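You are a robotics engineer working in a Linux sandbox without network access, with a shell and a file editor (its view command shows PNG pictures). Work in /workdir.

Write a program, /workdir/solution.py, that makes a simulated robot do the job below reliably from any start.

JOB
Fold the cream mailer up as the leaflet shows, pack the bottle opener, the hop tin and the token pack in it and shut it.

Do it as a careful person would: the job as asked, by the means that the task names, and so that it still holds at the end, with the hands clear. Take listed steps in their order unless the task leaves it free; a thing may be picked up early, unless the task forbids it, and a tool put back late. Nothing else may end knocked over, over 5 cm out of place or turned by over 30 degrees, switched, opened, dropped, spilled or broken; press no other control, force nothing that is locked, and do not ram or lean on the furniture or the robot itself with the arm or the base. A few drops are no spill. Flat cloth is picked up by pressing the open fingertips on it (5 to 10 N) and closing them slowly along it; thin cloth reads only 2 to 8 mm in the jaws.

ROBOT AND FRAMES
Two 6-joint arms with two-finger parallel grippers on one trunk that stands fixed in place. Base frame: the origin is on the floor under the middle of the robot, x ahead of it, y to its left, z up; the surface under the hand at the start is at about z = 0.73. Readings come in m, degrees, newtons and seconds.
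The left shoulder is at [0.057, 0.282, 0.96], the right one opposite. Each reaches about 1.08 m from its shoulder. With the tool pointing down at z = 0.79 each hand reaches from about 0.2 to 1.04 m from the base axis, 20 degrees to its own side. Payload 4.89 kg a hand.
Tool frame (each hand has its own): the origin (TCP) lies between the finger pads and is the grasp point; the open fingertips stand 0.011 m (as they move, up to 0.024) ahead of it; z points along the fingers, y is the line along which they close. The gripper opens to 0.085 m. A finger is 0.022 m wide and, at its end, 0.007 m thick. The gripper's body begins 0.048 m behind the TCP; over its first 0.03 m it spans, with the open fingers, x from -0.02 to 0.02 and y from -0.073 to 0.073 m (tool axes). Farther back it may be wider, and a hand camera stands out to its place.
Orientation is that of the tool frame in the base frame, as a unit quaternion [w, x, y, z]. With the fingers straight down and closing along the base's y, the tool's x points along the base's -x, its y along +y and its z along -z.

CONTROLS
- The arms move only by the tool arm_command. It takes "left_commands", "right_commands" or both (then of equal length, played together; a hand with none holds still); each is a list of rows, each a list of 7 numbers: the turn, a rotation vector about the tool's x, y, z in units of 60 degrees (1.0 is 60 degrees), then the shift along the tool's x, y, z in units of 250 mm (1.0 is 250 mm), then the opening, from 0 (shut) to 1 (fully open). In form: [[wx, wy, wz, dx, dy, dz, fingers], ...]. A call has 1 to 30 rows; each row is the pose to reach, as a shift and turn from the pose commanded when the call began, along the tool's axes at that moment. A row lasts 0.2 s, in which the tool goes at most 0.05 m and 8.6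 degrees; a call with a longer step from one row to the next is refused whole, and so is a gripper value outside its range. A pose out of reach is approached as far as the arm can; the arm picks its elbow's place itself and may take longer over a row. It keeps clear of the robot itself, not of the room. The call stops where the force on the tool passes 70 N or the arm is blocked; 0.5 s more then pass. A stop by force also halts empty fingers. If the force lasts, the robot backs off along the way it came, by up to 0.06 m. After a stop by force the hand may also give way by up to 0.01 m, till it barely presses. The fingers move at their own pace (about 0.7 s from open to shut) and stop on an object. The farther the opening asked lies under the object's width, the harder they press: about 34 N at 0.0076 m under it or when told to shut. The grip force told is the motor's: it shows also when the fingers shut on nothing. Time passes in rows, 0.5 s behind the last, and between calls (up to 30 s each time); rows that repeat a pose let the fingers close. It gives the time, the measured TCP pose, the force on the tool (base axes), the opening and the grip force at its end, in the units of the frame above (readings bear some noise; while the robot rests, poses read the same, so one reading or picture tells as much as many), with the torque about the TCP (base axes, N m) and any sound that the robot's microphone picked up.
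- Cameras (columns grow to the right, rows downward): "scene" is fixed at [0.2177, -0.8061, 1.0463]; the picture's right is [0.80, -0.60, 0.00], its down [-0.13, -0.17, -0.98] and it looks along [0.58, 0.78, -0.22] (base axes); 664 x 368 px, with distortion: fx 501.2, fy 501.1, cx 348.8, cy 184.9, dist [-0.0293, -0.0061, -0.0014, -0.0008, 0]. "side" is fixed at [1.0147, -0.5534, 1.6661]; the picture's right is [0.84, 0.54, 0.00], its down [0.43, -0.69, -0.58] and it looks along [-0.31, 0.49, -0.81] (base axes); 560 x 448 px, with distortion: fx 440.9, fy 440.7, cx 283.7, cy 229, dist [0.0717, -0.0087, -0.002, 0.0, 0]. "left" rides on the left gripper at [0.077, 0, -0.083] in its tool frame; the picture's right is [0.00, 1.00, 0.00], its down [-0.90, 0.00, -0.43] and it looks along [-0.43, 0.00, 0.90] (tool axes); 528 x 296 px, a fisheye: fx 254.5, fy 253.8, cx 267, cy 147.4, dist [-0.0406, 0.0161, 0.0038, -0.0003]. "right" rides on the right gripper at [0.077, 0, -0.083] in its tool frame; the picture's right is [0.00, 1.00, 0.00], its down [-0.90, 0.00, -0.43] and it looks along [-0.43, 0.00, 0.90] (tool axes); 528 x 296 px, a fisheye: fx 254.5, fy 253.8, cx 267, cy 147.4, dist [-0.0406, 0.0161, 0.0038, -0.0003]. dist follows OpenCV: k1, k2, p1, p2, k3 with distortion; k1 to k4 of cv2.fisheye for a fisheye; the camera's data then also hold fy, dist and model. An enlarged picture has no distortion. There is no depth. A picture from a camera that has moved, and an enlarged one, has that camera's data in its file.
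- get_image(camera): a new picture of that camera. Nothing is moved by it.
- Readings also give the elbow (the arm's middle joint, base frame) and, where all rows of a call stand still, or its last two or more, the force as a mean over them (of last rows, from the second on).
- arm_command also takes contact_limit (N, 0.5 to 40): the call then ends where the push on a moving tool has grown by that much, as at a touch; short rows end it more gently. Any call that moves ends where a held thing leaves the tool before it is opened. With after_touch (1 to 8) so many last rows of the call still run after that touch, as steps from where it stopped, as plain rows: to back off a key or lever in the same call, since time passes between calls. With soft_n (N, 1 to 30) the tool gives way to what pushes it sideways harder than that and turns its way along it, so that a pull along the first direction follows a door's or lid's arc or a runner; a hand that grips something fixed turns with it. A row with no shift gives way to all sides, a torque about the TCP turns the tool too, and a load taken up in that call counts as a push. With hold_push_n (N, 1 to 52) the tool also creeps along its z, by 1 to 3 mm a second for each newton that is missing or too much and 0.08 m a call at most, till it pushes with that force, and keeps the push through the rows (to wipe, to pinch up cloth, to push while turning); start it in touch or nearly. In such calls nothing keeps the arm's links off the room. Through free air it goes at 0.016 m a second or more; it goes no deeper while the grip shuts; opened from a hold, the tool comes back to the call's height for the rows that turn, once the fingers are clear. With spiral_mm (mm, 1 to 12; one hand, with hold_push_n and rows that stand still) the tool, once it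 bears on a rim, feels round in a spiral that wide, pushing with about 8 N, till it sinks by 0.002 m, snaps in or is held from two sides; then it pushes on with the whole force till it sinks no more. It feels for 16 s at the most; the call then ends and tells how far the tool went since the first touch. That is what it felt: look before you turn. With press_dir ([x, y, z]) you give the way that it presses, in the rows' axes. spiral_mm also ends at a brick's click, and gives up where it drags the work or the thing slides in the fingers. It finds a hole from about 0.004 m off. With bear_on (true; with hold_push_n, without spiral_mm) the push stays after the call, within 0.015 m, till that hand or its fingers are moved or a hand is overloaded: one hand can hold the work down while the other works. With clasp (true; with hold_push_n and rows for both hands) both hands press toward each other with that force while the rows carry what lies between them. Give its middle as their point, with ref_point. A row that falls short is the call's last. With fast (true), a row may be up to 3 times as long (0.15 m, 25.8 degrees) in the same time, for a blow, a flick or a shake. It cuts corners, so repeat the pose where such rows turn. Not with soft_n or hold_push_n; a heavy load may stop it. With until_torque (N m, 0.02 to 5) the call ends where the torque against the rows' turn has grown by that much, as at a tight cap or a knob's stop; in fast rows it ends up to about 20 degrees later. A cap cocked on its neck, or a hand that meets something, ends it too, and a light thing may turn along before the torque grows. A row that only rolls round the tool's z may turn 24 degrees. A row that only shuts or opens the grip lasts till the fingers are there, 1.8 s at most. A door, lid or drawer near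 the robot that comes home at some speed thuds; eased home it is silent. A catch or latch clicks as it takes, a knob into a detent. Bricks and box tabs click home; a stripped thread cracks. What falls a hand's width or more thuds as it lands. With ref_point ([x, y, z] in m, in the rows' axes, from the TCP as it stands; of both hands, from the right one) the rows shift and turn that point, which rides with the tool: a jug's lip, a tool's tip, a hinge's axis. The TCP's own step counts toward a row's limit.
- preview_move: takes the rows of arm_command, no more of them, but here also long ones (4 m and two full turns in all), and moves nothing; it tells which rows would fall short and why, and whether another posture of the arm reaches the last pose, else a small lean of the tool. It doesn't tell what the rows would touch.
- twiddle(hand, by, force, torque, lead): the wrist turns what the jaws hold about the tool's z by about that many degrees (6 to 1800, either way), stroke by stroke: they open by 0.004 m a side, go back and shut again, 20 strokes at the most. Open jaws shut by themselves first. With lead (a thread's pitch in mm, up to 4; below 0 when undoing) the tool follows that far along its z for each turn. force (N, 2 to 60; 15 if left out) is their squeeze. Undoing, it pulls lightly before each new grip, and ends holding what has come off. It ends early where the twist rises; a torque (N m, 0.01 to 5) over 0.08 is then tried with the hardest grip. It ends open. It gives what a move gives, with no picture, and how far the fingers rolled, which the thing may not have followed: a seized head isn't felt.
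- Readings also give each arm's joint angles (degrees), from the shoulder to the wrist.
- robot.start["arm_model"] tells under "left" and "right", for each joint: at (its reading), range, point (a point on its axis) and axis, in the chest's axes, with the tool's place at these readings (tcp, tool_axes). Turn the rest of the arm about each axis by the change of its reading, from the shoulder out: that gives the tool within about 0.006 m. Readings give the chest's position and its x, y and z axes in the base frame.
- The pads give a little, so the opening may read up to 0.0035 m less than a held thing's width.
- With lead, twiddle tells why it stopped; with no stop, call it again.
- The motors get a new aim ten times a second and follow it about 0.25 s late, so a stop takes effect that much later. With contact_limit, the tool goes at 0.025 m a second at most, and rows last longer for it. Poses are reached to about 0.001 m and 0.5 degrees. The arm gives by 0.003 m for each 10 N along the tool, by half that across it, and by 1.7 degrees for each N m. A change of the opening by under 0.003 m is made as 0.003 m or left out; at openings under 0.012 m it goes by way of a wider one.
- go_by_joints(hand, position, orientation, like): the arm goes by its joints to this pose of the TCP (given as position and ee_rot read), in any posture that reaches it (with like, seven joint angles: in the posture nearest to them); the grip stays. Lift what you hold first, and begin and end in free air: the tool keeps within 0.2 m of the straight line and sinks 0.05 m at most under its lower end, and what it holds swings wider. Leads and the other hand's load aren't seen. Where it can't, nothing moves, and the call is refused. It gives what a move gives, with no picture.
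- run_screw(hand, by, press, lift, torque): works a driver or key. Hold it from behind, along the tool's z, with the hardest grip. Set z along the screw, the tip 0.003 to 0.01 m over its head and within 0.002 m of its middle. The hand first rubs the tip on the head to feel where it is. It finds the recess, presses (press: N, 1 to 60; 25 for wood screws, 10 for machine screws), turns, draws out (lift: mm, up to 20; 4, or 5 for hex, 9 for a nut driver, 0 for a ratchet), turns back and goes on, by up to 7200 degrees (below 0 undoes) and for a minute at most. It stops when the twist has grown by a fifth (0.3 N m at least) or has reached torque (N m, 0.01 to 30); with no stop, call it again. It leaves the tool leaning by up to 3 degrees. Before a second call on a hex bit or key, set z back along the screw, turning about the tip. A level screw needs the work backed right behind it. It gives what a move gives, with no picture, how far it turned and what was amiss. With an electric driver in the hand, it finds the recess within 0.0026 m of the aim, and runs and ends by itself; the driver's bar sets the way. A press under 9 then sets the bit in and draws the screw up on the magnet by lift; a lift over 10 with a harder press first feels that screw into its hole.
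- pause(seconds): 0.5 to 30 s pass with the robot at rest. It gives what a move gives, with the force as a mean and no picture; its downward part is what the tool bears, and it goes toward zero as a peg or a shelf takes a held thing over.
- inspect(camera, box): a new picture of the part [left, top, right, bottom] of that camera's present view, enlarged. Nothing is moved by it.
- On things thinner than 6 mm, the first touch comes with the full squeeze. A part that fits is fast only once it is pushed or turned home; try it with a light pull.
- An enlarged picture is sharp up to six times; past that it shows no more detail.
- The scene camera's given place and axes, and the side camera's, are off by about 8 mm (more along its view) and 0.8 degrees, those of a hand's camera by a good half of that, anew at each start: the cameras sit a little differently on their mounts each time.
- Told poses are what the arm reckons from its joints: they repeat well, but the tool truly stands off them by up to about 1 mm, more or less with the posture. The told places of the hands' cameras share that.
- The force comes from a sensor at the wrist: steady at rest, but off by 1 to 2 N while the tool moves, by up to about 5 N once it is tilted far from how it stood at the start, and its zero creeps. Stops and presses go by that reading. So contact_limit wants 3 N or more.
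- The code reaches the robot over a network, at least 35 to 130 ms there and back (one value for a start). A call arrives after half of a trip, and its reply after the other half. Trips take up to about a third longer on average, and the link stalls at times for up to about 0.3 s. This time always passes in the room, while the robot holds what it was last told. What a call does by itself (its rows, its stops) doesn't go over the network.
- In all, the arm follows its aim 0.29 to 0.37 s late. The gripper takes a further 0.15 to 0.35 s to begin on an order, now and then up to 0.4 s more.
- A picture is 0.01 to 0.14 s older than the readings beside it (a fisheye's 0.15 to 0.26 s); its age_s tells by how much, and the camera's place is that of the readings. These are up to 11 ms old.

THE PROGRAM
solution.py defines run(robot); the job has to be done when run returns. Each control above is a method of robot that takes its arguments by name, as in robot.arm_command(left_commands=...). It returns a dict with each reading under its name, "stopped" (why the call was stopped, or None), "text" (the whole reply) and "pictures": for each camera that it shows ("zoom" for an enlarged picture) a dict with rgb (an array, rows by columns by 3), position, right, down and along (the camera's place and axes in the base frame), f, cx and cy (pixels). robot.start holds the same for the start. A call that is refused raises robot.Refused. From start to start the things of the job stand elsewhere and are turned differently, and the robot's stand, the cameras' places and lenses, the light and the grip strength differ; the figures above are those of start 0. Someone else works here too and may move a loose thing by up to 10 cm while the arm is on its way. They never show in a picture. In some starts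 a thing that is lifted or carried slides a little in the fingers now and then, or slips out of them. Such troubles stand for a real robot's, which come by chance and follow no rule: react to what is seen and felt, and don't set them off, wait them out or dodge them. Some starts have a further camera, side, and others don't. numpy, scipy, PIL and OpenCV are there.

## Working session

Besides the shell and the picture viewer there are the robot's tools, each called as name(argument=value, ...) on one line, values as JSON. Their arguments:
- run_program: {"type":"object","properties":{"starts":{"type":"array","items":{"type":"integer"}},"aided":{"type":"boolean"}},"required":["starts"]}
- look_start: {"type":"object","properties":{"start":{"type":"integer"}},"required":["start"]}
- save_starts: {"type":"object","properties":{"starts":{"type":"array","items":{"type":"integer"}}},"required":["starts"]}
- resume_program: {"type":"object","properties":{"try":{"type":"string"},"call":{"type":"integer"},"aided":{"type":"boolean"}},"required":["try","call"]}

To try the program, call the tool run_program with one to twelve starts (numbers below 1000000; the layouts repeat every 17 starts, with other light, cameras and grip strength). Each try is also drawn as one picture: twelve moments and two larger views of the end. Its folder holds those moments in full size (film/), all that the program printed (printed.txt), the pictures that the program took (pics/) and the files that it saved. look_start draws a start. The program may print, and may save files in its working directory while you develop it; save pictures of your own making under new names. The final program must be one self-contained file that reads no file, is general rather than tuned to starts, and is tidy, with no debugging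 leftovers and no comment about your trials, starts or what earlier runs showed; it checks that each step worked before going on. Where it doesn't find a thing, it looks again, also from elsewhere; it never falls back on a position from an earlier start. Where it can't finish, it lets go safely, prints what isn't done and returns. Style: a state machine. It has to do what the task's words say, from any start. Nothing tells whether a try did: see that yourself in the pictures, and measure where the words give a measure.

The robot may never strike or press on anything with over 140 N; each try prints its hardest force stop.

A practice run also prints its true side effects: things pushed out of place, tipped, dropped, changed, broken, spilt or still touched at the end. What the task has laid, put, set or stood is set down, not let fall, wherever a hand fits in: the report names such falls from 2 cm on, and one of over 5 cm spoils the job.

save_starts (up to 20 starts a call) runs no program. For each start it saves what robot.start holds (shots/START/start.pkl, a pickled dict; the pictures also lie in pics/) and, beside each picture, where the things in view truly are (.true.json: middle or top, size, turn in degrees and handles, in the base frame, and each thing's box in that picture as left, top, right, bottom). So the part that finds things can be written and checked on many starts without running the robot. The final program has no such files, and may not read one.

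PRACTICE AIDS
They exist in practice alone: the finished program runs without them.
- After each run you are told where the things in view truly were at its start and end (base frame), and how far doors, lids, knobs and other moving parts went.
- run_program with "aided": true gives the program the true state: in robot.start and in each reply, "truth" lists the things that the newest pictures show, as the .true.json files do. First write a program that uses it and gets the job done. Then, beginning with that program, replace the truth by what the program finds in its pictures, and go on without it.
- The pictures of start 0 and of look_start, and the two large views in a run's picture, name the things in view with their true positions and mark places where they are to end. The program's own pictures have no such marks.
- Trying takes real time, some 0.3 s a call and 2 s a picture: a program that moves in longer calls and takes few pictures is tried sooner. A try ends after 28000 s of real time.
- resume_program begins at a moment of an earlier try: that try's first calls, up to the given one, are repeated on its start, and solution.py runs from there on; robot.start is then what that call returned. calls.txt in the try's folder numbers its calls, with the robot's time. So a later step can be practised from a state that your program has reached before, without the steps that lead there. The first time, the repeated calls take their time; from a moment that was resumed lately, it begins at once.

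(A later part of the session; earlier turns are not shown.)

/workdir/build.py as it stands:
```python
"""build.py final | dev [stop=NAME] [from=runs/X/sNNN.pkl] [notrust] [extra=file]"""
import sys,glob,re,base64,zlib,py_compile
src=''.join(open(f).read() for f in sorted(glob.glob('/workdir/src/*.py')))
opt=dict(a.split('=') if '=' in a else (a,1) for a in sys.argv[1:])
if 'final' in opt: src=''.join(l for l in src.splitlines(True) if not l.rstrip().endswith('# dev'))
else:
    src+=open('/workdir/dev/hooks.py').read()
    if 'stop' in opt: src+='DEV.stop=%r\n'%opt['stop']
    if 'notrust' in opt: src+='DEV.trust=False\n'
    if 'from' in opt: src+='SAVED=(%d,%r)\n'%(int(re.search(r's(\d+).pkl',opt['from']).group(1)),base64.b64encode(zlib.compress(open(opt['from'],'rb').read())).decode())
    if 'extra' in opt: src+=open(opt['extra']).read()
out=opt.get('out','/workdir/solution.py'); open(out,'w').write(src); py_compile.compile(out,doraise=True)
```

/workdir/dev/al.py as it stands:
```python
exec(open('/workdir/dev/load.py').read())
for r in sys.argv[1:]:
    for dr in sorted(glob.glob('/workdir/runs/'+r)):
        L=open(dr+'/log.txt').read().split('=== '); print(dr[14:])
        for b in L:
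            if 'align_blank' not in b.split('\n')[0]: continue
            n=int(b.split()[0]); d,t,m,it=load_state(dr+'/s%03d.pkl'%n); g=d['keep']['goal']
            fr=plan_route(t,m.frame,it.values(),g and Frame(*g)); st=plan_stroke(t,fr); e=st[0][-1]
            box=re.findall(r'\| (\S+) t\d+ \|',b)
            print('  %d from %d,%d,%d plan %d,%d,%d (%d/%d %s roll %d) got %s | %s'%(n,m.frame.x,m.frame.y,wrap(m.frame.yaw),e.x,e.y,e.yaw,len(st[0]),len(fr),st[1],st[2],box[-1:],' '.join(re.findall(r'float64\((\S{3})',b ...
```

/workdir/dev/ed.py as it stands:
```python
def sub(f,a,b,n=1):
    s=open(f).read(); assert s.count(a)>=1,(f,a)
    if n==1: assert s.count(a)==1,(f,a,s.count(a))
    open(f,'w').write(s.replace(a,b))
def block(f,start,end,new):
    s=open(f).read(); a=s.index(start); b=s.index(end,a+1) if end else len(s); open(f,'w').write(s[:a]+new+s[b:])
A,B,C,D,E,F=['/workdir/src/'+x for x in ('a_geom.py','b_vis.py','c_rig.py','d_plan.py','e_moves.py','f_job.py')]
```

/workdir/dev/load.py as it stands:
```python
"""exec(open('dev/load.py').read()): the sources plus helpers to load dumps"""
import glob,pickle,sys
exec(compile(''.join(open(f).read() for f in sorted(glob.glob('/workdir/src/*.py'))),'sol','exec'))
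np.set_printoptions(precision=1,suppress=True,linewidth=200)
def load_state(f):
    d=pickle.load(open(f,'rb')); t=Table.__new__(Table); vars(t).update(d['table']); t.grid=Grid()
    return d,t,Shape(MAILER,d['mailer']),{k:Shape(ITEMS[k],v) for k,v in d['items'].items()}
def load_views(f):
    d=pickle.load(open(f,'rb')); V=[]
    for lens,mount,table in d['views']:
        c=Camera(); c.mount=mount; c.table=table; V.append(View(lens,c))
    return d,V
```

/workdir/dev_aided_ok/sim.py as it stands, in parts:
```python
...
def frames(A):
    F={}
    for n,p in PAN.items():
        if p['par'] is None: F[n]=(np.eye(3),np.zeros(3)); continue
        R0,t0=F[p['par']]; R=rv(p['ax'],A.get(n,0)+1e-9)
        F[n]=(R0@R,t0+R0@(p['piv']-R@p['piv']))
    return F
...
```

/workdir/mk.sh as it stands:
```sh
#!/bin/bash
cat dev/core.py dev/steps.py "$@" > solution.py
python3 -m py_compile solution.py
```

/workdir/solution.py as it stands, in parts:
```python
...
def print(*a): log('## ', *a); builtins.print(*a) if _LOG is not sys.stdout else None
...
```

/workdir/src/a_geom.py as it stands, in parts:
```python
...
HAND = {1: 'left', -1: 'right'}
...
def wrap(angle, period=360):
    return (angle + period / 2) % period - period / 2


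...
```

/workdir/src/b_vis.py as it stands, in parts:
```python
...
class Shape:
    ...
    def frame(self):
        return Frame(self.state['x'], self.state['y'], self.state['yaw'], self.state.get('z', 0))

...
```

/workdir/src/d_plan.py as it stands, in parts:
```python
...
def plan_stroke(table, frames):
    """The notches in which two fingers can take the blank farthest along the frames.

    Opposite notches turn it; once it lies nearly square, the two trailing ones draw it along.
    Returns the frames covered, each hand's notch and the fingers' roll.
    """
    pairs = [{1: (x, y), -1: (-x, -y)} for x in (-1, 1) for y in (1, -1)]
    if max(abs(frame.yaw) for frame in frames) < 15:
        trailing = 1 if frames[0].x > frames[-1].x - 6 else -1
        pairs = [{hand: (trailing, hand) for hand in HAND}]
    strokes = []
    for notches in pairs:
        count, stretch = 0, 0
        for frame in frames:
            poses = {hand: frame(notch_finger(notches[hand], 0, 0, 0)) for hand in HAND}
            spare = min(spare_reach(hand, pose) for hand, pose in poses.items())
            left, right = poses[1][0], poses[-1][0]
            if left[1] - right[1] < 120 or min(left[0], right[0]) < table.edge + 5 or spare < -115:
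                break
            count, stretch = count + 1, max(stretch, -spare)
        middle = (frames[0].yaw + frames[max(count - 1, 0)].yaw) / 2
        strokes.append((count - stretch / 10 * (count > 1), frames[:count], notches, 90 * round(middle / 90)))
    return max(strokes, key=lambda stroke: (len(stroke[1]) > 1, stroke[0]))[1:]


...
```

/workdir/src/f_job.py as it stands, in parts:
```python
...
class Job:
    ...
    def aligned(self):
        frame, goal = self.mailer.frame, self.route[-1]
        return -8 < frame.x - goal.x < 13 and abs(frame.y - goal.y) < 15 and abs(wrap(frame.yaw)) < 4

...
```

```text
truly, at the start (base frame, m): cream mailer middle [0.746, -0.173, 0.731], turned 16.0 degrees; bottle opener middle [0.715, 0.293, 0.739], turned 65.0 degrees; cream mailer inside top [0.745, -0.17, 0.733], turned 16.0 degrees; hop tin middle [0.54, 0.29, 0.739], turned 137.0 degrees; token pack middle [0.814, -0.467, 0.739], turned -158.0 degrees; cream mailer left inner wall middle [0.55, -0.231, 0.731], turned to 0.0 degrees (shut 90.0, open 0.0); cream mailer left wall top middle [0.583, -0.222, 0.731], turned to 0.0 degrees (shut 90.0, open 0.0); cream mailer left front ear middle [0.65, -0.298, 0.731], turned to -0.0 degrees (shut 90.0, open 0.0); cream mailer left outer wall middle [0.617, -0.212, 0.731], turned to 0.0 degrees (shut 90.0, open 0.0); cream mailer left back ear middle [0.598, -0.122, 0.731], turned to 0.0 degrees (shut 90.0, open 0.0); cream mailer tuck flap middle [0.669, 0.088, 0.731], turned to -0.0 degrees (shut 90.0, open 0.0); cream mailer front wall middle [0.772, -0.262, 0.731], turned to 0.0 degrees (shut 90.0, open 0.0); cream mailer lid middle [0.694, 0.003, 0.731], turned to -0.0 degrees (shut 90.0, open 0.0);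 cream mailer left lid wing middle [0.583, -0.028, 0.731], turned to 0.0 degrees (shut 90.0, open 0.0); cream mailer back wall middle [0.72, -0.084, 0.731], turned to -0.0 degrees (shut 90.0, open 0.0); cream mailer right lid wing middle [0.804, 0.037, 0.731], turned to 0.0 degrees (shut 90.0, open 0.0)
truly, at the end (base frame, m): cream mailer middle [0.611, 0.001, 0.731], turned -89.0 degrees; bottle opener middle [0.648, 0.001, 0.742], turned -90.0 degrees; cream mailer inside top [0.615, 0.001, 0.733], turned -89.0 degrees; hop tin middle [0.592, 0.059, 0.742], turned 137.0 degrees; token pack middle [0.594, -0.027, 0.742], turned -89.0 degrees; cream mailer left wall top middle [0.61, 0.101, 0.795], turned to 87.3 degrees (shut 90.0, open 0.0); cream mailer right wall top middle [0.612, -0.1, 0.795], turned to 87.3 degrees (shut 90.0, open 0.0); cream mailer left front ear middle [0.576, 0.1, 0.762], turned to 89.5 degrees (shut 90.0, open 0.0); cream mailer right front ear middle [0.578, -0.1, 0.762], turned to 89.5 degrees (shut 90.0, open 0.0); cream mailer left lid wing middle [0.611, 0.092, 0.769], turned to 90.9 degrees (shut 90.0, open 0.0); cream mailer right lid wing middle [0.612, -0.091, 0.769], turned to 90.6 degrees (shut 90.0, open 0.0); cream mailer left outer wall middle [0.61, 0.104, 0.763], turned to 89.6 degrees (shut 90.0, open 0.0); cream mailer right outer wall middle [0.612, -0.103, 0.763], turned to 89.6 degrees (shut 90.0, open 0.0); cream mailer left inner wall middle [0.61, 0.097, 0.764], turned to 92.0 degrees (shut 90.0, open 0.0); cream mailer right inner wall middle [0.612, -0.096, 0.764], turned to 92.0 degrees (shut 90.0, open 0.0); cream mailer left back ear middle [0.644, 0.101, 0.761], turned to 89.6 degrees (shut 90.0, open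 0.0)
truly, parts that move: cream mailer left inner wall turns from 90 (shut) to 0 (open) degrees: 0 at the start, 0 to 109.6 on the way, 92 at the end; cream mailer left wall top turns from 90 (shut) to 0 (open) degrees: 0 at the start, -0.3 to 98 on the way, 87.3 at the end; cream mailer left front ear turns from 90 (shut) to 0 (open) degrees: -0 at the start, -12 to 143.9 on the way, 89.5 at the end; cream mailer left outer wall turns from 90 (shut) to 0 (open) degrees: 0 at the start, -0.1 to 90.4 on the way, 89.6 at the end; cream mailer left back ear turns from 90 (shut) to 0 (open) degrees: 0 at the start, -38.2 to 146.3 on the way, 89.6 at the end; cream mailer tuck flap turns from 90 (shut) to 0 (open) degrees: -0 at the start, -0 to 114.8 on the way, 88.6 at the end; cream mailer front wall turns from 90 (shut) to 0 (open) degrees: 0 at the start, 0 to 140.6 on the way, 89.2 at the end; cream mailer lid turns from 90 (shut) to 0 (open) degrees: -0 at the start, -5.7 to 91 on the way, 91 at the end
The mailer is folded, packed and shut.

start 236: the program ran to its end; ended at 543 s after 277 calls; force stops 0; side effects: none; picture: runs/040_start236/film.png
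truly, at the start (base frame, m): cream mailer middle [0.585, -0.022, 0.731], turned -99.0 degrees; bottle opener middle [0.768, 0.25, 0.739], turned 153.0 degrees; cream mailer inside top [0.589, -0.023, 0.733], turned -99.0 degrees; hop tin middle [0.787, 0.351, 0.739], turned -169.0 degrees; token pack middle [0.737, -0.346, 0.739], turned 63.0 degrees; cream mailer right outer wall middle [0.563, -0.156, 0.731], turned to 0.0 degrees (shut 90.0, open 0.0); cream mailer right back ear middle [0.655, -0.163, 0.731], turned to 0.0 degrees (shut 90.0, open 0.0); cream mailer right wall top middle [0.557, -0.19, 0.731], turned to 0.0 degrees (shut 90.0, open 0.0); cream mailer right inner wall middle [0.552, -0.224, 0.731], turned to 0.0 degrees (shut 90.0, open 0.0); cream mailer right front ear middle [0.474, -0.133, 0.731], turned to -0.0 degrees (shut 90.0, open 0.0); cream mailer left inner wall middle [0.619, 0.179, 0.731], turned to 0.0 degrees (shut 90.0, open 0.0); cream mailer back wall middle [0.677, -0.038, 0.731], turned to -0.0 degrees (shut 90.0, open 0.0); cream mailer right lid wing middle [0.749, -0.167, 0.731], turned to 0.0 degrees (shut 90.0, open 0.0); cream mailer left wall top middle [0.613, 0.145, 0.731], turned to 0.0 degrees (shut 90.0, open 0.0); cream mailer left outer wall middle [0.607, 0.111, 0.731], turned to 0.0 degrees (shut 90.0, open 0.0); cream mailer front wall middle [0.494, -0.007, 0.731], turned to 0.0 degrees (shut 90.0, open 0.0)
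truly, at the end (base frame, m): cream mailer middle [0.569, -0.002, 0.731], turned -90.0 degrees; bottle opener middle [0.608, -0.003, 0.742], turned -90.0 degrees; cream mailer inside top [0.573, -0.002, 0.733], turned -90.0 degrees; hop tin middle [0.551, 0.058, 0.742], turned -170.0 degrees; token pack middle [0.551, -0.029, 0.742], turned 90.0 degrees; cream mailer left wall top middle [0.568, 0.098, 0.795], turned to 87.6 degrees (shut 90.0, open 0.0); cream mailer right wall top middle [0.57, -0.102, 0.794], turned to 92.3 degrees (shut 90.0, open 0.0); cream mailer left front ear middle [0.534, 0.098, 0.762], turned to 89.5 degrees (shut 90.0, open 0.0); cream mailer right front ear middle [0.535, -0.103, 0.762], turned to 89.5 degrees (shut 90.0, open 0.0); cream mailer left lid wing middle [0.568, 0.089, 0.769], turned to 92.6 degrees (shut 90.0, open 0.0); cream mailer right lid wing middle [0.57, -0.094, 0.769], turned to 91.3 degrees (shut 90.0, open 0.0); cream mailer left outer wall middle [0.568, 0.101, 0.763], turned to 89.6 degrees (shut 90.0, open 0.0); cream mailer right outer wall middle [0.57, -0.106, 0.763], turned to 89.6 degrees (shut 90.0, open 0.0); cream mailer left inner wall middle [0.568, 0.094, 0.764], turned to 91.7 degrees (shut 90.0, open 0.0); cream mailer right inner wall middle [0.57, -0.099, 0.763], turned to 87.1 degrees (shut 90.0, open 0.0); cream mailer left back ear middle [0.602, 0.098, 0.761], turned to 89.6 degrees (shut 90.0, open 0.0)
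truly, parts that move: cream mailer right outer wall turns from 90 (shut) to 0 (open) degrees: 0 at the start, 0 to 90.4 on the way, 89.6 at the end; cream mailer right back ear turns from 90 (shut) to 0 (open) degrees: 0 at the start, -50.2 to 143.1 on the way, 89.5 at the end; cream mailer right wall top turns from 90 (shut) to 0 (open) degrees: 0 at the start, 0 to 99.6 on the way, 92.3 at the end; cream mailer right inner wall turns from 90 (shut) to 0 (open) degrees: 0 at the start, 0 to 104 on the way, 87.1 at the end; cream mailer right front ear turns from 90 (shut) to 0 (open) degrees: -0 at the start, -12.9 to 145.9 on the way, 89.5 at the end; cream mailer left inner wall turns from 90 (shut) to 0 (open) degrees: 0 at the start, 0 to 104.7 on the way, 91.7 at the end; cream mailer back wall turns from 90 (shut) to 0 (open) degrees: -0 at the start, -0.4 to 153.6 on the way, 91.2 at the end; cream mailer right lid wing turns from 90 (shut) to 0 (open) degrees: 0 at the start, 0 to 161.3 on the way, 91.3 at the end
pack ['hop tin']: stopped in row 10 (left hand): the held thing left the tool; the commanded pose is now the measured one
The mailer is folded, packed and shut.
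```

```bash
cd /workdir && python3 dev/al.py '040*' 2>&1 | sed -E 's/\{1: //; s/-1: //; s/\}//' | cut -c1-120 | awk '!/040_start225/||1' | head -48; grep -h "set down" runs/040*/log.txt | awk '{printf "%s ",$3}'; echo; awk '/=== .*pack \(.hop tin/{c++} c>=1' runs/040_start236/log.txt | grep -v -E "^[0-9]+ t[0-9]+ (look|spot)" | head -32 | cut -c1-170
```

```text
040_start221
  12 from 806,-90,132 plan 696,-146,86 (12/30 (1, -1), (-1, 1) roll 90) got ['713,-137,2,109'] | 0.6 0.3
  24 from 714,-135,108 plan 696,-146,85 (6/24 (1, -1), (-1, 1) roll 90) got ['703,-154,2,92'] | 0.4 0.4
  36 from 703,-153,91 plan 586,-91,0 (21/21 (1, 1), (-1, -1) roll 90) got ['592,-93,2,1'] | 1.2 0.2
040_start223
  26 from 739,154,153 plan 748,-74,88 (20/38 (1, -1), (-1, 1) roll 90) got ['796,-12,2,124'] | 0.3 1.3
  39 from 794,-10,123 plan 748,-74,88 (10/28 (1, -1), (-1, 1) roll 90) got ['765,-73,2,93'] | 0.5 1.1
  51 from 763,-71,93 plan 636,-20,0 (21/21 (1, 1), (-1, -1) roll 90) got ['644,-20,2,1'] | 0.9 1.4
040_start224
  26 from 559,-2,132 plan 591,-101,86 (13/31 (1, -1), (-1, 1) roll 90) got ['599,-41,2,111'] | 1.0 0.5
  38 from 598,-41,110 plan 592,-101,87 (8/26 (1, -1), (-1, 1) roll 90) got ['605,-59,2,102'] | 0.9 0.6
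  50 from 604,-58,102 plan 590,-101,85 (6/24 (1, -1), (-1, 1) roll 90) got ['604,-82,2,93'] | 0.8 0.5
  62 from 603,-82,93 plan 481,-46,0 (21/21 (1, 1), (-1, -1) roll 90) got ['486,-46,2,1'] | 0.8 0.4
040_start225
  35 from 788,264,-117 plan 748,49,-88 (15/33 (-1, -1), (1, 1) roll -90) got ['774,130,2,-89'] | 0.3 0.7
  47 from 771,128,-89 plan 636,-5,0 (23/23 (-1, 1), (1, -1) roll 0) got ['646,12,2,-27'] | 0.2 0.8
  60 from 644,10,-27 plan 636,-5,0 (12/12 (-1, 1), (1, -1) roll 0) got ['647,-3,2,-23'] | 0.5 0.8
  72 from 644,-3,-22 plan 636,-5,0 (5/5 (-1, 1), (1, -1) roll 0) got ['636,-13,2,-9'] | 0.4 0.7
  84 from 634,-13,-9 plan 636,-5,0 (3/3 (1, 1), (1, -1) roll 0) got ['630,-12,2,-4'] | 0.6 0.9
Traceback (most recent call last):
  File "/workdir/dev/al.py", line 8, in <module>
    fr=plan_route(t,m.frame,it.values(),g and Frame(*g)); st=plan_stroke(t,fr); e=st[0][-1]
                                                                                  ~~~~~^^^^
IndexError: list index out of range
-0.7 -0.6 -0.6 -0.4 2.0 0.2 0.6 0.1 0.5 -0.2 0.1 2.2 0.2 0.5 0.6 0.5 -0.1 0.4 0.1 0.2 -0.0 0.3 0.2 0.3 0.9 -0.3 0.1 0.3 -0.1 -0.1 0.8 0.7 0.4 0.0 0.1 3.5 0.2 0.4 1.0 0.4 -0.5 
=== 160 pack ('hop tin',)
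161 t330 pick_up:1370 |  | 568,-4,1,0 t0 | L0,0,0 R0,0,0 o0.0/0.0 
   item hop tin err [ 1.8  0.1 -0. ] 0.78 [0.56]  
164 t334 pick_up:1374 |  | 568,-4,1,0 t0 | L1,0,0 R0,0,0 o81.9/0.0 
165 t336 pick_up:1375 |  | 568,-4,1,0 t0 | L0,0,1 R0,0,0 o81.9/0.0 
166 t338 pick_up:1378 |  | 568,-4,1,0 t0 | L0,0,1 R0,0,0 o53.6/0.0 
167 t339 pack:1406 |  | 568,-4,1,0 t0 | L0,0,0 R0,0,0 o53.6/0.0 
168 t342 pack:1407 |  | 568,-4,1,0 t0 | L0,0,0 R0,0,0 o46.3/0.0 stopped in row 10 (left hand): the held thing left the tool; the commanded pose is now the measured one
##  pack ['hop tin']: stopped in row 10 (left hand): the held thing left the tool; the commanded pose is now the measured one
169 t343 retreat:1105 |  | 568,-4,1,0 t0 | L0,0,0 R0,0,0 o46.3/0.0 
TRACK 0.55 (0.7s)  err 1.1 0.1 -0.2 F=89-1 B=89+0 tR=93-8 iR=87+8
   item bottle opener err [-0.4 -1.9 -2.2] 0.47 [0.56] [37.5 -1.5 12. ] yaw -89 tilt 0
   item hop tin None
=== 172 search_for ('hop tin',)
173 t348 overview:1033 |  | 568,-4,1,0 t0 | L0,0,0 R0,0,0 o0.0/0.0 
176 t351 overview:1033 |  | 568,-4,1,0 t0 | L0,0,0 R0,0,0 o0.0/0.0 
   item hop tin err [-0.1  0.2 -0. ] 0.76 [0.7]  
TRACK 0.58 (0.7s)  err 0.8 0.3 -0.2 F=89-1 B=89+0 tR=93-8 iR=87+8
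   item bottle opener err [-0.3 -2.  -2.3] 0.48 [0.57] [37.7 -1.7 12. ] yaw -89 tilt 0
=== 181 pack ('hop tin',)
182 t356 pick_up:1370 |  | 568,-4,1,0 t0 | L0,-1,0 R0,0,0 o0.0/0.0 
   item hop tin err [2.  0.1 0. ] 0.78 [0.57]  
185 t360 pick_up:1374 |  | 568,-4,1,0 t0 | L0,0,0 R0,0,0 o81.9/0.0 
186 t361 pick_up:1375 |  | 568,-4,1,0 t0 | L0,0,0 R0,0,0 o81.9/0.0 
187 t364 pick_up:1378 |  | 568,-4,1,0 t0 | L0,0,1 R0,0,0 o53.6/0.0 
188 t364 pack:1406 |  | 568,-4,1,0 t0 | L0,0,0 R0,0,0 o53.6/0.0 
189 t368 pack:1407 |  | 568,-4,1,0 t0 | L0,-1,0 R0,0,0 o53.6/0.0 
190 t370 set_down:1389 |  | 568,-4,1,0 t0 | L0,0,1 R0,0,0 o53.6/0.0 stopped in row 1 (left hand): the force on the tool changed by as much as was asked; the commanded pos
   set down 0.4
191 t371 set_down:1393 |  | 568,-4,1,0 t0 | L0,0,1 R0,0,0 o60.1/0.0 
192 t373 set_down:1394 |  | 568,-4,1,0 t0 | L0,0,0 R0,0,0 o60.1/0.0 
193 t374 pack:1410 |  | 568,-4,1,0 t0 | L0,0,0 R0,0,0 o0.0/0.0 
```

```bash
cd /workdir && cat > /tmp/e.py <<'EOF'
exec(open('/workdir/dev/ed.py').read())
sub(D,"""    pairs = [{1: (x, y), -1: (-x, -y)} for x in (-1, 1) for y in (1, -1)]
    if max(abs(frame.yaw) for frame in frames) < 15:
        trailing = 1 if frames[0].x > frames[-1].x - 6 else -1
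        pairs = [{hand: (trailing, hand) for hand in HAND}]
    strokes = []
    for notches in pairs:
""","""    pairs = [({1: (x, y), -1: (-x, -y)}, 0) for x in (-1, 1) for y in (1, -1)]
    if max(abs(frame.yaw) for frame in frames) < 15 and frames[0].x > frames[-1].x - 10:
        pairs.append(({hand: (1, hand) for hand in HAND}, 5))
    strokes = []
    for notches, bonus in pairs:
""")
sub(D,"strokes.append((count - stretch / 10 * (count > 1), frames[:count], notches, 90 * round(middle / 90)))",
      "strokes.append((count + bonus - stretch / 10, frames[:count], notches, 90 * round(middle / 90)))")
sub(D,"the two trailing ones draw it along","the two far ones draw it toward the robot")
sub(F,"return -8 < frame.x - goal.x < 13 and abs(frame.y - goal.y) < 15 and abs(wrap(frame.yaw)) < 4",
      "return -15 < frame.x - goal.x < 13 and abs(frame.y - goal.y) < 18 and abs(wrap(frame.yaw)) < 7")
EOF
python3 /tmp/e.py; sed -i 's/e=st\[0\]\[-1\]/e=(st[0] or fr)[-1]/' dev/al.py; python3 dev/al.py 040_start22[5-8] '040_start23*' 2>&1 | sed -E 's/\{1: //; s/-1: //; s/\}//' | cut -c1-120 | awk '!s[$3]++'; python3 dev/brief.py 040 | grep -o -E "^040_start[0-9]+|\{[^}]*\}|<[^>]*>|![^!]*!" | tr '\n' ' ' | cut -c1-2500
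```

```text
040_start225
  35 from 788,264,-117 plan 748,49,-88 (15/33 (-1, -1), (1, 1) roll -90) got ['774,130,2,-89'] | 0.3 0.7
  47 from 771,128,-89 plan 636,-5,0 (23/23 (-1, 1), (1, -1) roll 0) got ['646,12,2,-27'] | 0.2 0.8
  60 from 644,10,-27 plan 636,-5,0 (12/12 (-1, 1), (1, -1) roll 0) got ['647,-3,2,-23'] | 0.5 0.8
  72 from 644,-3,-22 plan 636,-5,0 (5/5 (-1, 1), (1, -1) roll 0) got ['636,-13,2,-9'] | 0.4 0.7
  84 from 634,-13,-9 plan 636,-5,0 (3/3 (1, 1), (1, -1) roll 0) got ['630,-12,2,-4'] | 0.6 0.9
  96 from 627,-13,-4 plan 636,-5,0 (2/2 (1, 1), (1, -1) roll 0) got ['630,-12,2,-4'] | 
  100 from 628,-12,-4 plan 636,-5,0 (2/2 (1, 1), (1, -1) roll 0) got ['630,-12,2,-4'] | 
  108 from 627,-12,-4 plan 636,-5,0 (2/2 (1, 1), (1, -1) roll 0) got ['630,-12,2,-4'] | 
  26 from 607,-6,-16 plan 536,33,0 (4/4 (-1, 1), (1, -1) roll 0) got ['584,20,2,-12'] | 1.0 0.8
  38 from 585,20,-12 plan 536,33,0 (4/4 (1, 1), (1, -1) roll 0) got ['542,26,2,0'] | 1.1 0.8
  40 from 653,-7,-12 plan 536,3,0 (6/6 (1, 1), (1, -1) roll 0) got ['538,1,2,0'] | 0.8 0.5
  40 from 688,38,-44 plan 586,-1,0 (14/14 (-1, 1), (1, -1) roll 0) got ['629,-2,2,-12'] | 1.1 1.2
  52 from 629,0,-12 plan 586,-1,0 (4/4 (1, 1), (1, -1) roll 0) got ['588,-3,2,0'] | 0.8 1.3
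  40 from 541,12,-52 plan 444,-69,0 (15/15 (-1, 1), (1, -1) roll 0) got ['460,-66,2,-20'] | 0.8 0.8
  52 from 460,-66,-19 plan 444,-69,0 (5/5 (-1, 1), (1, -1) roll 0) got ['450,-76,2,-5'] | 0.8 0.7
  64 from 450,-76,-5 plan 444,-69,0 (2/2 (1, 1), (1, -1) roll 0) got ['444,-73,2,-1'] | 0.8 0.9
  40 from 746,-173,106 plan 698,-56,88 (9/27 (1, -1), (-1, 1) roll 90) got ['712,-123,2,95'] | 0.9 0.9
  52 from 711,-123,94 plan 586,-1,0 (23/23 (1, 1), (-1, -1) roll 90) got ['590,-2,2,0'] | 1.4 1.0
  12 from 585,-21,-9 plan 536,3,0 (3/3 (1, 1), (1, -1) roll 0) got ['545,-8,2,1'] | 1.4 1.2
040_start221 {0.60 -4.1,0.9,0.3 } {} 040_start223 !278  stopped in row 6 (left hand): the held thing left the tool; t! {0.65 -5.2,0.4,-0.2 } {} 040_start224 {0.62 -4.5,-0.4,0.4 } {} 040_start225 {} 040_start226 {0.59 1.0,-0.2,0.5 eBR=-23+11} {0.61 -3.1,-0.9,-0.3 } {} 040_start227 {0.73 -3.1,0.1,-0.4 } {0.56 -3.1,-0.8,0.1 } {0.56 -3.6,-0.8,0.0 } <opener [-4.2, -1.5, 1.4]> {0.57 -3.3,-0.7,0.1 } {0.57 -3.2,-0.6,0.0 } {0.57 -3.2,-0.9,0.0 } {0.59 -3.1,-0.7,0.2 } <opener [-6.8, -2.8, -6.8]> <opener [-9.0, -2.4, -4.9]> {0.58 -3.8,0.1,0.1 } <opener [-5.7, -2.1, -6.9]> <pack [-4.3, 0.4, 0.5]> {0.60 -6.1,-0.3,0.3 } {} 040_start228 {0.60 -3.6,0.5,-0.3 } {} 040_start231 {0.61 -4.0,-0.2,-0.4 } {} 040_start232 {0.61 -4.3,-1.2,-0.7 } {} 040_start236 !168  stopped in row 10 (left hand): the held thing left the tool; ! {0.60 -3.7,-0.2,0.0 } {} 
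```

```bash
cd /workdir && python3 build.py final && wc solution.py && grep -n -E "dev|log\(|open\(|pickle|truth" solution.py; python3 - <<'EOF'
import ast,re,collections
s=open('/workdir/solution.py').read(); t=ast.parse(s)
names=[n.name for n in ast.walk(t) if isinstance(n,(ast.FunctionDef,ast.ClassDef))]+[x.id for n in t.body if isinstance(n,ast.Assign) for x in ast.walk(n.targets[0]) if isinstance(x,ast.Name)]+[n.attr for n in ast.walk(t) if isinstance(n,ast.Attribute) and isinstance(n.ctx,ast.Store)]
print([n for n in set(names) if len(re.findall(r'\b'+n+r'\b',s))<2])
print([ (i+1,len(l)) for i,l in enumerate(s.splitlines()) if len(l)>120])
for f in ast.walk(t):
    if isinstance(f,ast.FunctionDef):
        st={n.id for n in ast.walk(f) if isinstance(n,ast.Name) and isinstance(n.ctx,ast.Store)}|{a.arg for a in f.args.args}
        ld={n.id for n in ast.walk(f) if isinstance(n,ast.Name) and isinstance(n.ctx,ast.Load)}
        if st-ld-{'_','self'}: print(f.name,st-ld-{'_','self'})
print(len(re.findall(r'\n\n\n\n',s)))
EOF
python3 -m pyflakes solution.py 2>&1 | head
```

```text
 1498  8863 73929 solution.py
239:        self.colour = np.log(cv2.GaussianBlur(picture['rgb'].astype(np.float32), (0, 0), 0.6) + 10)
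['__call__']
[(99, 123), (179, 121), (641, 121), (1062, 126), (1116, 121), (1270, 121), (1293, 122)]
like_card {'green'}
0
python3.13: No module named pyflakes
```

```bash
cd /workdir && for n in 99 179 641 1062 1116 1270 1293; do sed -n "${n},$((n+1))p" solution.py; echo --; done
```

```text
    return next((lean for lean in range(0, 40, 2) if spare_reach(hand, shifted(leant(hand, pose, lean), z=lift)) > 18), 40)

--
        'head': Slab([(17, -9), (40, -19), (55, -19), (60, -14), (60, 14), (55, 19), (40, 19), (17, 9)], z=(7.5, 10.5))},
    'hop tin': {'tin': Slab([27.2 * turn(EZ, a)[:2, 0] for a in range(0, 360, 18)], z=(0, 19))},
--
                                        np.linalg.norm(rotation_vector(a[1], b[1])) / swing) for a, b in legs.values())))
            for hand, (a, b) in legs.items():
--
            item = find_item(name, views, grid, open_table & (np.hypot(grid.x - known.frame.x, grid.y - known.frame.y) < 150))
            if item and np.linalg.norm(item.frame.origin - known.frame.origin) > 20:
--
        views += self.views_from({hand: (np.array([min(x, 720), y + 170 * hand, 1060]), aim(0, -12 * hand, 80 * hand), 0)
                                  for hand in HAND})
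--
            self.go({side: [shifted(finger(0, 6), y=75 * side), shifted(finger(start, 6), y=45 * side), finger(start, 6)]
                     + [finger(a) for a in sweep]})
--
        self.go({side: [side_lifter(side, a) for a in (25, 35, 45)] + [side_pusher(side, a) for a in (55, 65, 75, 85, 90)]
                 + [side_pusher(side, 90, a) for a in (15, 30)]})
--
```

```bash
cd /workdir && awk 'length>120 {print FILENAME": "FNR": "length": "$0}' src/*.py && wc -l src/*.py solution.py
```

```text
src/a_geom.py: 99: 123:     return next((lean for lean in range(0, 40, 2) if spare_reach(hand, shifted(leant(hand, pose, lean), z=lift)) > 18), 40)
src/a_geom.py: 179: 121:         'head': Slab([(17, -9), (40, -19), (55, -19), (60, -14), (60, 14), (55, 19), (40, 19), (17, 9)], z=(7.5, 10.5))},
src/c_rig.py: 63: 121:                                         np.linalg.norm(rotation_vector(a[1], b[1])) / swing) for a, b in legs.values())))
src/f_job.py: 156: 126:             item = find_item(name, views, grid, open_table & (np.hypot(grid.x - known.frame.x, grid.y - known.frame.y) < 150))
src/f_job.py: 210: 121:         views += self.views_from({hand: (np.array([min(x, 720), y + 170 * hand, 1060]), aim(0, -12 * hand, 80 * hand), 0)
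src/f_job.py: 365: 121:             self.go({side: [shifted(finger(0, 6), y=75 * side), shifted(finger(start, 6), y=45 * side), finger(start, 6)]
src/f_job.py: 388: 122:         self.go({side: [side_lifter(side, a) for a in (25, 35, 45)] + [side_pusher(side, a) for a in (55, 65, 75, 85, 90)]
   208 src/a_geom.py
   372 src/b_vis.py
   104 src/c_rig.py
   102 src/d_plan.py
   122 src/e_moves.py
   594 src/f_job.py
  1498 solution.py
  3000 total
```

```bash
cd /workdir && cat src/a_geom.py src/c_rig.py
```

```text
"""Folds the cream mailer, packs the opener, the tin and the token pack in it and shuts it.

Lengths are in mm and angles in degrees. In the mailer's own frame X runs from the middle of its
bottom toward the lid, Y to the left and Z up from the table. A hand or side is +1 (left) or -1
(right). A pose is (TCP position, rotation matrix, opening).
"""
import re
from collections import Counter

import cv2
import numpy as np
from scipy.spatial.transform import Rotation

EX, EY, EZ = np.eye(3)
DOWN = np.diag([-1.0, 1.0, -1.0])
TABLE = 730.0
CARD = 3.0
HAND = {1: 'left', -1: 'right'}
SIDE = {1: 'L', -1: 'R'}


class Setback(Exception):
    """A step did not work out; it may be tried again."""


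# ---------------------------------------------------------------------------------------------
# Geometry
# ---------------------------------------------------------------------------------------------

def turn(axis, angle):
    return cv2.Rodrigues(np.asarray(axis, float) * np.radians(angle))[0]


def wrap(angle, period=360):
    return (angle + period / 2) % period - period / 2


def aim(ahead=0, left=0, roll=0):
    """The tool pointing down, rolled, then tipped to point ahead and to the left."""
    return turn(EX, left) @ turn(EY, -ahead) @ DOWN @ turn(EZ, roll)


def tip_reach(opening):
    """How far the fingertips stand ahead of the TCP."""
    return np.sqrt(57.5 ** 2 - (opening / 2 - 5.7) ** 2) - 34.5


def tip_at(point, rot, opening=0, offset=(0, 0, 0)):
    """The pose that brings the middle of the fingertips, plus a tool offset, to the point."""
    lever = np.add(offset, (0, 0, tip_reach(opening)))
    return np.asarray(point, float) - rot @ lever, rot, opening


def touching(point, normal, rot, gap=0):
    """The pose in which the shut fingertips just touch a face at the point."""
    normal = np.asarray(normal, float)
    stand_off = 11 * abs(rot[:, 0] @ normal) + 7.5 * abs(rot[:, 1] @ normal) + gap
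    return tip_at(np.add(point, stand_off * normal), rot)


def shifted(pose, x=0, y=0, z=0):
    return pose[0] + (x, y, z), pose[1], pose[2]


def opened(pose, opening):
    return pose[0], pose[1], opening


def swung(pose, axis, angle, pivot):
    rot = turn(axis, angle)
    return rot @ (pose[0] - pivot) + pivot, rot @ pose[1], pose[2]


def tip_dip(pose):
    """How far the lowest corner of the fingertips lies under their middle."""
    return np.abs(pose[1][2, :2]) @ (11, pose[2] / 2 + 7.5)


def arm_foot(hand):
    return np.array([60.0, 420 * hand, 960])


def spare_reach(hand, pose):
    """How much farther than a pose in the base frame the arm can stretch."""
    x, y, z = pose[0] - 242 * pose[1][:, 2] - arm_foot(hand)
    return 817 - np.hypot(np.sqrt(max(x * x + y * y - 133 ** 2, 0)) - 100, z)


def leant(hand, pose, lean):
    """The pose tipped outward, away from the arm's foot, with the fingertips as high as before."""
    tip = pose[0] + pose[1][:, 2] * tip_reach(pose[2])
    axis = np.cross(tip - arm_foot(hand), EZ)
    tipped = swung(pose, axis / np.linalg.norm(axis), lean, tip)
    return shifted(tipped, z=tip_dip(tipped) - tip_dip(pose))


def lean_needed(hand, pose, lift=0):
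    """The least lean with which the arm reaches the pose, also when it is lifted."""
    return next((lean for lean in range(0, 40, 2) if spare_reach(hand, shifted(leant(hand, pose, lean), z=lift)) > 18), 40)


def within_reach(hand, pose, lift=0):
    return leant(hand, pose, lean_needed(hand, pose, lift))


class Frame:
    """A place and heading on the table. Called with a pose, it gives that pose in the base frame."""

    def __init__(self, x, y, yaw, z=0.0):
        self.x, self.y, self.yaw = x, y, yaw
        self.origin = np.array([x, y, TABLE + z])
        self.rot = turn(EZ, yaw)

    def point(self, local):
        return np.asarray(local, float) @ self.rot.T + self.origin

    def local(self, point):
        return (np.asarray(point, float) - self.origin) @ self.rot

    def __call__(self, pose):
        return self.point(pose[0]), self.rot @ pose[1], pose[2]


class Slab:
    """A convex outline with a thickness; it may hang on another slab by a crease."""

    def __init__(self, outline, parent=None, pivot=(0, 0), axis=EX, z=(0, CARD)):
        corners = np.array(outline, float)
        if cv2.contourArea(corners.astype(np.float32), True) < 0:
            corners = corners[::-1]
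        self.corners, self.parent, self.axis, self.z = corners, parent, axis, z
        self.pivot = np.array([*pivot, CARD / 2])
        sides = np.roll(corners, -1, 0) - corners
        lengths = np.linalg.norm(sides, axis=1)
        self.normals = sides[:, ::-1] * (1, -1) / lengths[:, None]
        self.offsets = (self.normals * corners).sum(1)
        rim = []
        for corner, side, length, normal in zip(corners, sides, lengths, self.normals):
            count = int(length / 7 + 0.5)
            for k in range(count):
                rim += [[*(corner + side * (k + 0.5) / count), level, *side / length, 0, *normal, 0] for level in z]
        self.rim, self.along, self.outward = np.split(np.array(rim), 3, axis=1)

    def covers(self, points, margin=0.0):
        return (points[:, :2] @ self.normals.T < self.offsets + margin).all(1)


def mailer_panels():
    """F and B are the front and back walls. Per side: e ears, o outer wall, t its top, i inner wall, w wing."""
    def both_halves(half):
        return half + [(x, -y) for x, y in half[::-1]]

    panels = {
        'base': Slab(both_halves([(-61.6, 103.2), (61.6, 103.2)])),
        'F': Slab(both_halves([(-124.5, 100), (-61.6, 100)]), 'base', (-61.6, 0), EY),
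        'B': Slab(both_halves([(61.6, 100), (124.5, 100)]), 'base', (61.6, 0), -EY),
        'lid': Slab(both_halves([(124.5, 93), (244, 93)]), 'B', (124.5, 0), -EY),
        'flap': Slab(both_halves([(244, 88), (278, 88), (294, 82), (300.5, 66)]), 'lid', (244, 0), -EY),
    }
    ear = [(123, 100), (121, 132), (107.5, 157), (69, 157), (65, 153), (65, 100)]
    wing = [(127, 92), (140, 119), (163, 138), (177.5, 146), (218, 146), (237, 92)]
    for s, k in SIDE.items():
        for name, parent, crease, outline in (
                ('eF', 'F', 100, [(-x, y) for x, y in ear]),
                ('eB', 'B', 100, ear),
                ('o', 'base', 103.2, [(-63.5, 103.2), (63.5, 103.2), (63.5, 166.3), (-63.5, 166.3)]),
                ('t', 'o' + k, 166.3, [(-60, 166.3), (60, 166.3), (60, 173.2), (-60, 173.2)]),
                ('i', 't' + k, 173.2, [(-59.5, 173.2), (59.5, 173.2), (56, 234.5), (-56, 234.5)]),
                ('w', 'lid', 92, wing)):
            panels[name + k] = Slab([(x, y * s) for x, y in outline], parent, (0, crease * s), EX * s)
    return panels


MAILER = mailer_panels()
INTERIOR = Slab([(-60, -95), (60, -95), (60, 95), (-60, 95)])
ITEMS = {
    'bottle opener': {
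        'handle': Slab([(-60, -12), (17, -12), (17, 12), (-60, 12)], z=(0, 18)),
        'head': Slab([(17, -9), (40, -19), (55, -19), (60, -14), (60, 14), (55, 19), (40, 19), (17, 9)], z=(7.5, 10.5))},
    'hop tin': {'tin': Slab([27.2 * turn(EZ, a)[:2, 0] for a in range(0, 360, 18)], z=(0, 19))},
    'token pack': {'pack': Slab([(-37.5, -23), (37.5, -23), (37.5, 23), (-37.5, 23)], z=(0, 18))},
}


def placement(folds, name, model=MAILER):
    """Rotation and shift that take a panel from the flat blank to where the folds put it."""
    slab = model[name]
    if slab.parent is None:
        return np.eye(3), np.zeros(3)
    rot, shift = placement(folds, slab.parent, model)
    fold = turn(slab.axis, folds.get(name, 0))
    return rot @ fold, shift + rot @ (slab.pivot - fold @ slab.pivot)


def on_panel(folds, name, x, y, z=CARD / 2):
    rot, shift = placement(folds, name)
    return rot @ (x, y, z) + shift


def outer_normal(folds, name):
    return -placement(folds, name)[0][:, 2]


def pushing(folds, name, x, y, rot, gap=0):
    """The shut fingertips on the outer face of a panel."""
    return touching(on_panel(folds, name, x, y, 0), outer_normal(folds, name), rot, gap)




# ---------------------------------------------------------------------------------------------
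# The robot
# ---------------------------------------------------------------------------------------------

def rotation_vector(start, end):
    """The turn from one orientation to another, in degrees about the first one's axes."""
    return np.degrees(Rotation.from_matrix(start.T @ end).as_rotvec())


class Rig:
    """The two arms, driven along poses in the base frame, and their cameras."""

    def __init__(self, robot):
        self.robot, self.reading = robot, robot.start
        self.cameras = {hand: Camera() for hand in HAND}
        self.aims = {hand: (self.position(hand), self.rotation(hand), min(85, self.gap(hand))) for hand in HAND}
        self.adrift = set(HAND)
        self.clicks = 0
        self.load = None

    def position(self, hand):
        return np.array(self.reading[HAND[hand] + '_position']) * 1000

    def rotation(self, hand):
        return Rotation.from_quat(np.roll(self.reading[HAND[hand] + '_ee_rot'], -1)).as_matrix()

    def force(self, hand):
        return np.array(self.reading[HAND[hand] + '_contact_force'], float)

    def gap(self, hand):
        return self.reading[HAND[hand] + '_opening'] * 1000

    def tip_height(self, hand):
        """How high the lowest corner of the fingertips stands over the table."""
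        pose = self.position(hand), self.rotation(hand), self.gap(hand)
        return pose[0][2] + pose[1][2, 2] * tip_reach(pose[2]) - tip_dip(pose) - TABLE

    def call(self, control, **arguments):
        try:
            reply = getattr(self.robot, control)(**arguments)
        except self.robot.Refused as refusal:
            raise Setback(f'{control} was refused: {refusal}')
        if 'left_position' in reply:
            self.reading = reply
        self.clicks += str(reply.get('heard')).count('click')
        return reply

    def views(self, hands=HAND):
        return [View(self.call('get_image', camera=HAND[hand])['pictures'][HAND[hand]], self.cameras[hand])
                for hand in hands]

    def wait(self, seconds):
        self.call('pause', seconds=seconds)

    def rows(self, paths, step, swing):
        """Cuts the hands' paths into rows of one length that are short enough."""
        rows = {hand: [self.aims[hand]] for hand in paths}
        for k in range(max(map(len, paths.values()))):
            legs = {hand: (rows[hand][-1], path[min(k, len(path) - 1)]) for hand, path in paths.items()}
            count = int(np.ceil(max(max(np.linalg.norm(b[0] - a[0]) / step, 0.5,
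                                        np.linalg.norm(rotation_vector(a[1], b[1])) / swing) for a, b in legs.values())))
            for hand, (a, b) in legs.items():
                rows[hand] += [(a[0] + (b[0] - a[0]) * part, a[1] @ turn(rotation_vector(a[1], b[1]), part), b[2])
                               for part in np.arange(1, count + 1) / count]
        return {hand: path[1:] for hand, path in rows.items()}

    def move(self, paths, step=48, swing=8.3, **options):
        """Leads each hand through its poses. Tells whether a touch, where one is watched for, ended the move."""
        restarts = 0
        while all(paths.values()):
            rows = self.rows(paths, step, swing)
            commands = {}
            for hand, path in rows.items():
                place, rot, _ = self.aims[hand]
                commands[HAND[hand] + '_commands'] = [
                    np.r_[rotation_vector(rot, pose[1]) / 60, (pose[0] - place) @ rot / 250, pose[2] / 85].tolist()
                    for pose in path[:30]]
            reply = self.call('arm_command', **commands, **options)
            stop, short = reply['stopped'], 'out of reach' in reply['text']
            row = re.search(r'row (\d+)', stop or '')
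            done = int(row.group(1)) if row else 30
            astray = bool(stop or short or 'hold_push_n' in options)
            for hand, path in rows.items():
                self.aims[hand] = path[:done][-1]
                if astray or hand in self.adrift:
                    self.aims[hand] = self.position(hand), self.rotation(hand), self.aims[hand][2]
            self.adrift = (self.adrift | set(HAND if stop else rows)) if astray else self.adrift - set(rows)
            if short:
                raise Setback('a pose was out of reach')
            if stop and 'left the tool' in stop and self.load is None and restarts < 5:
                restarts, done = restarts + 1, done - 1
            elif stop and 'contact_limit' in options and 'left the tool' not in stop:
                return True
            elif stop:
                raise Setback(stop)
            paths = {hand: path[done:] for hand, path in rows.items()}
        return False

    def bear_down(self, hand, newtons):
        """Presses straight down where the hand is, and keeps the push."""
        pose = self.aims[hand]
        self.move({hand: [pose] * 2}, hold_push_n=newtons, bear_on=True, press_dir=(-pose[1][2]).tolist())
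```

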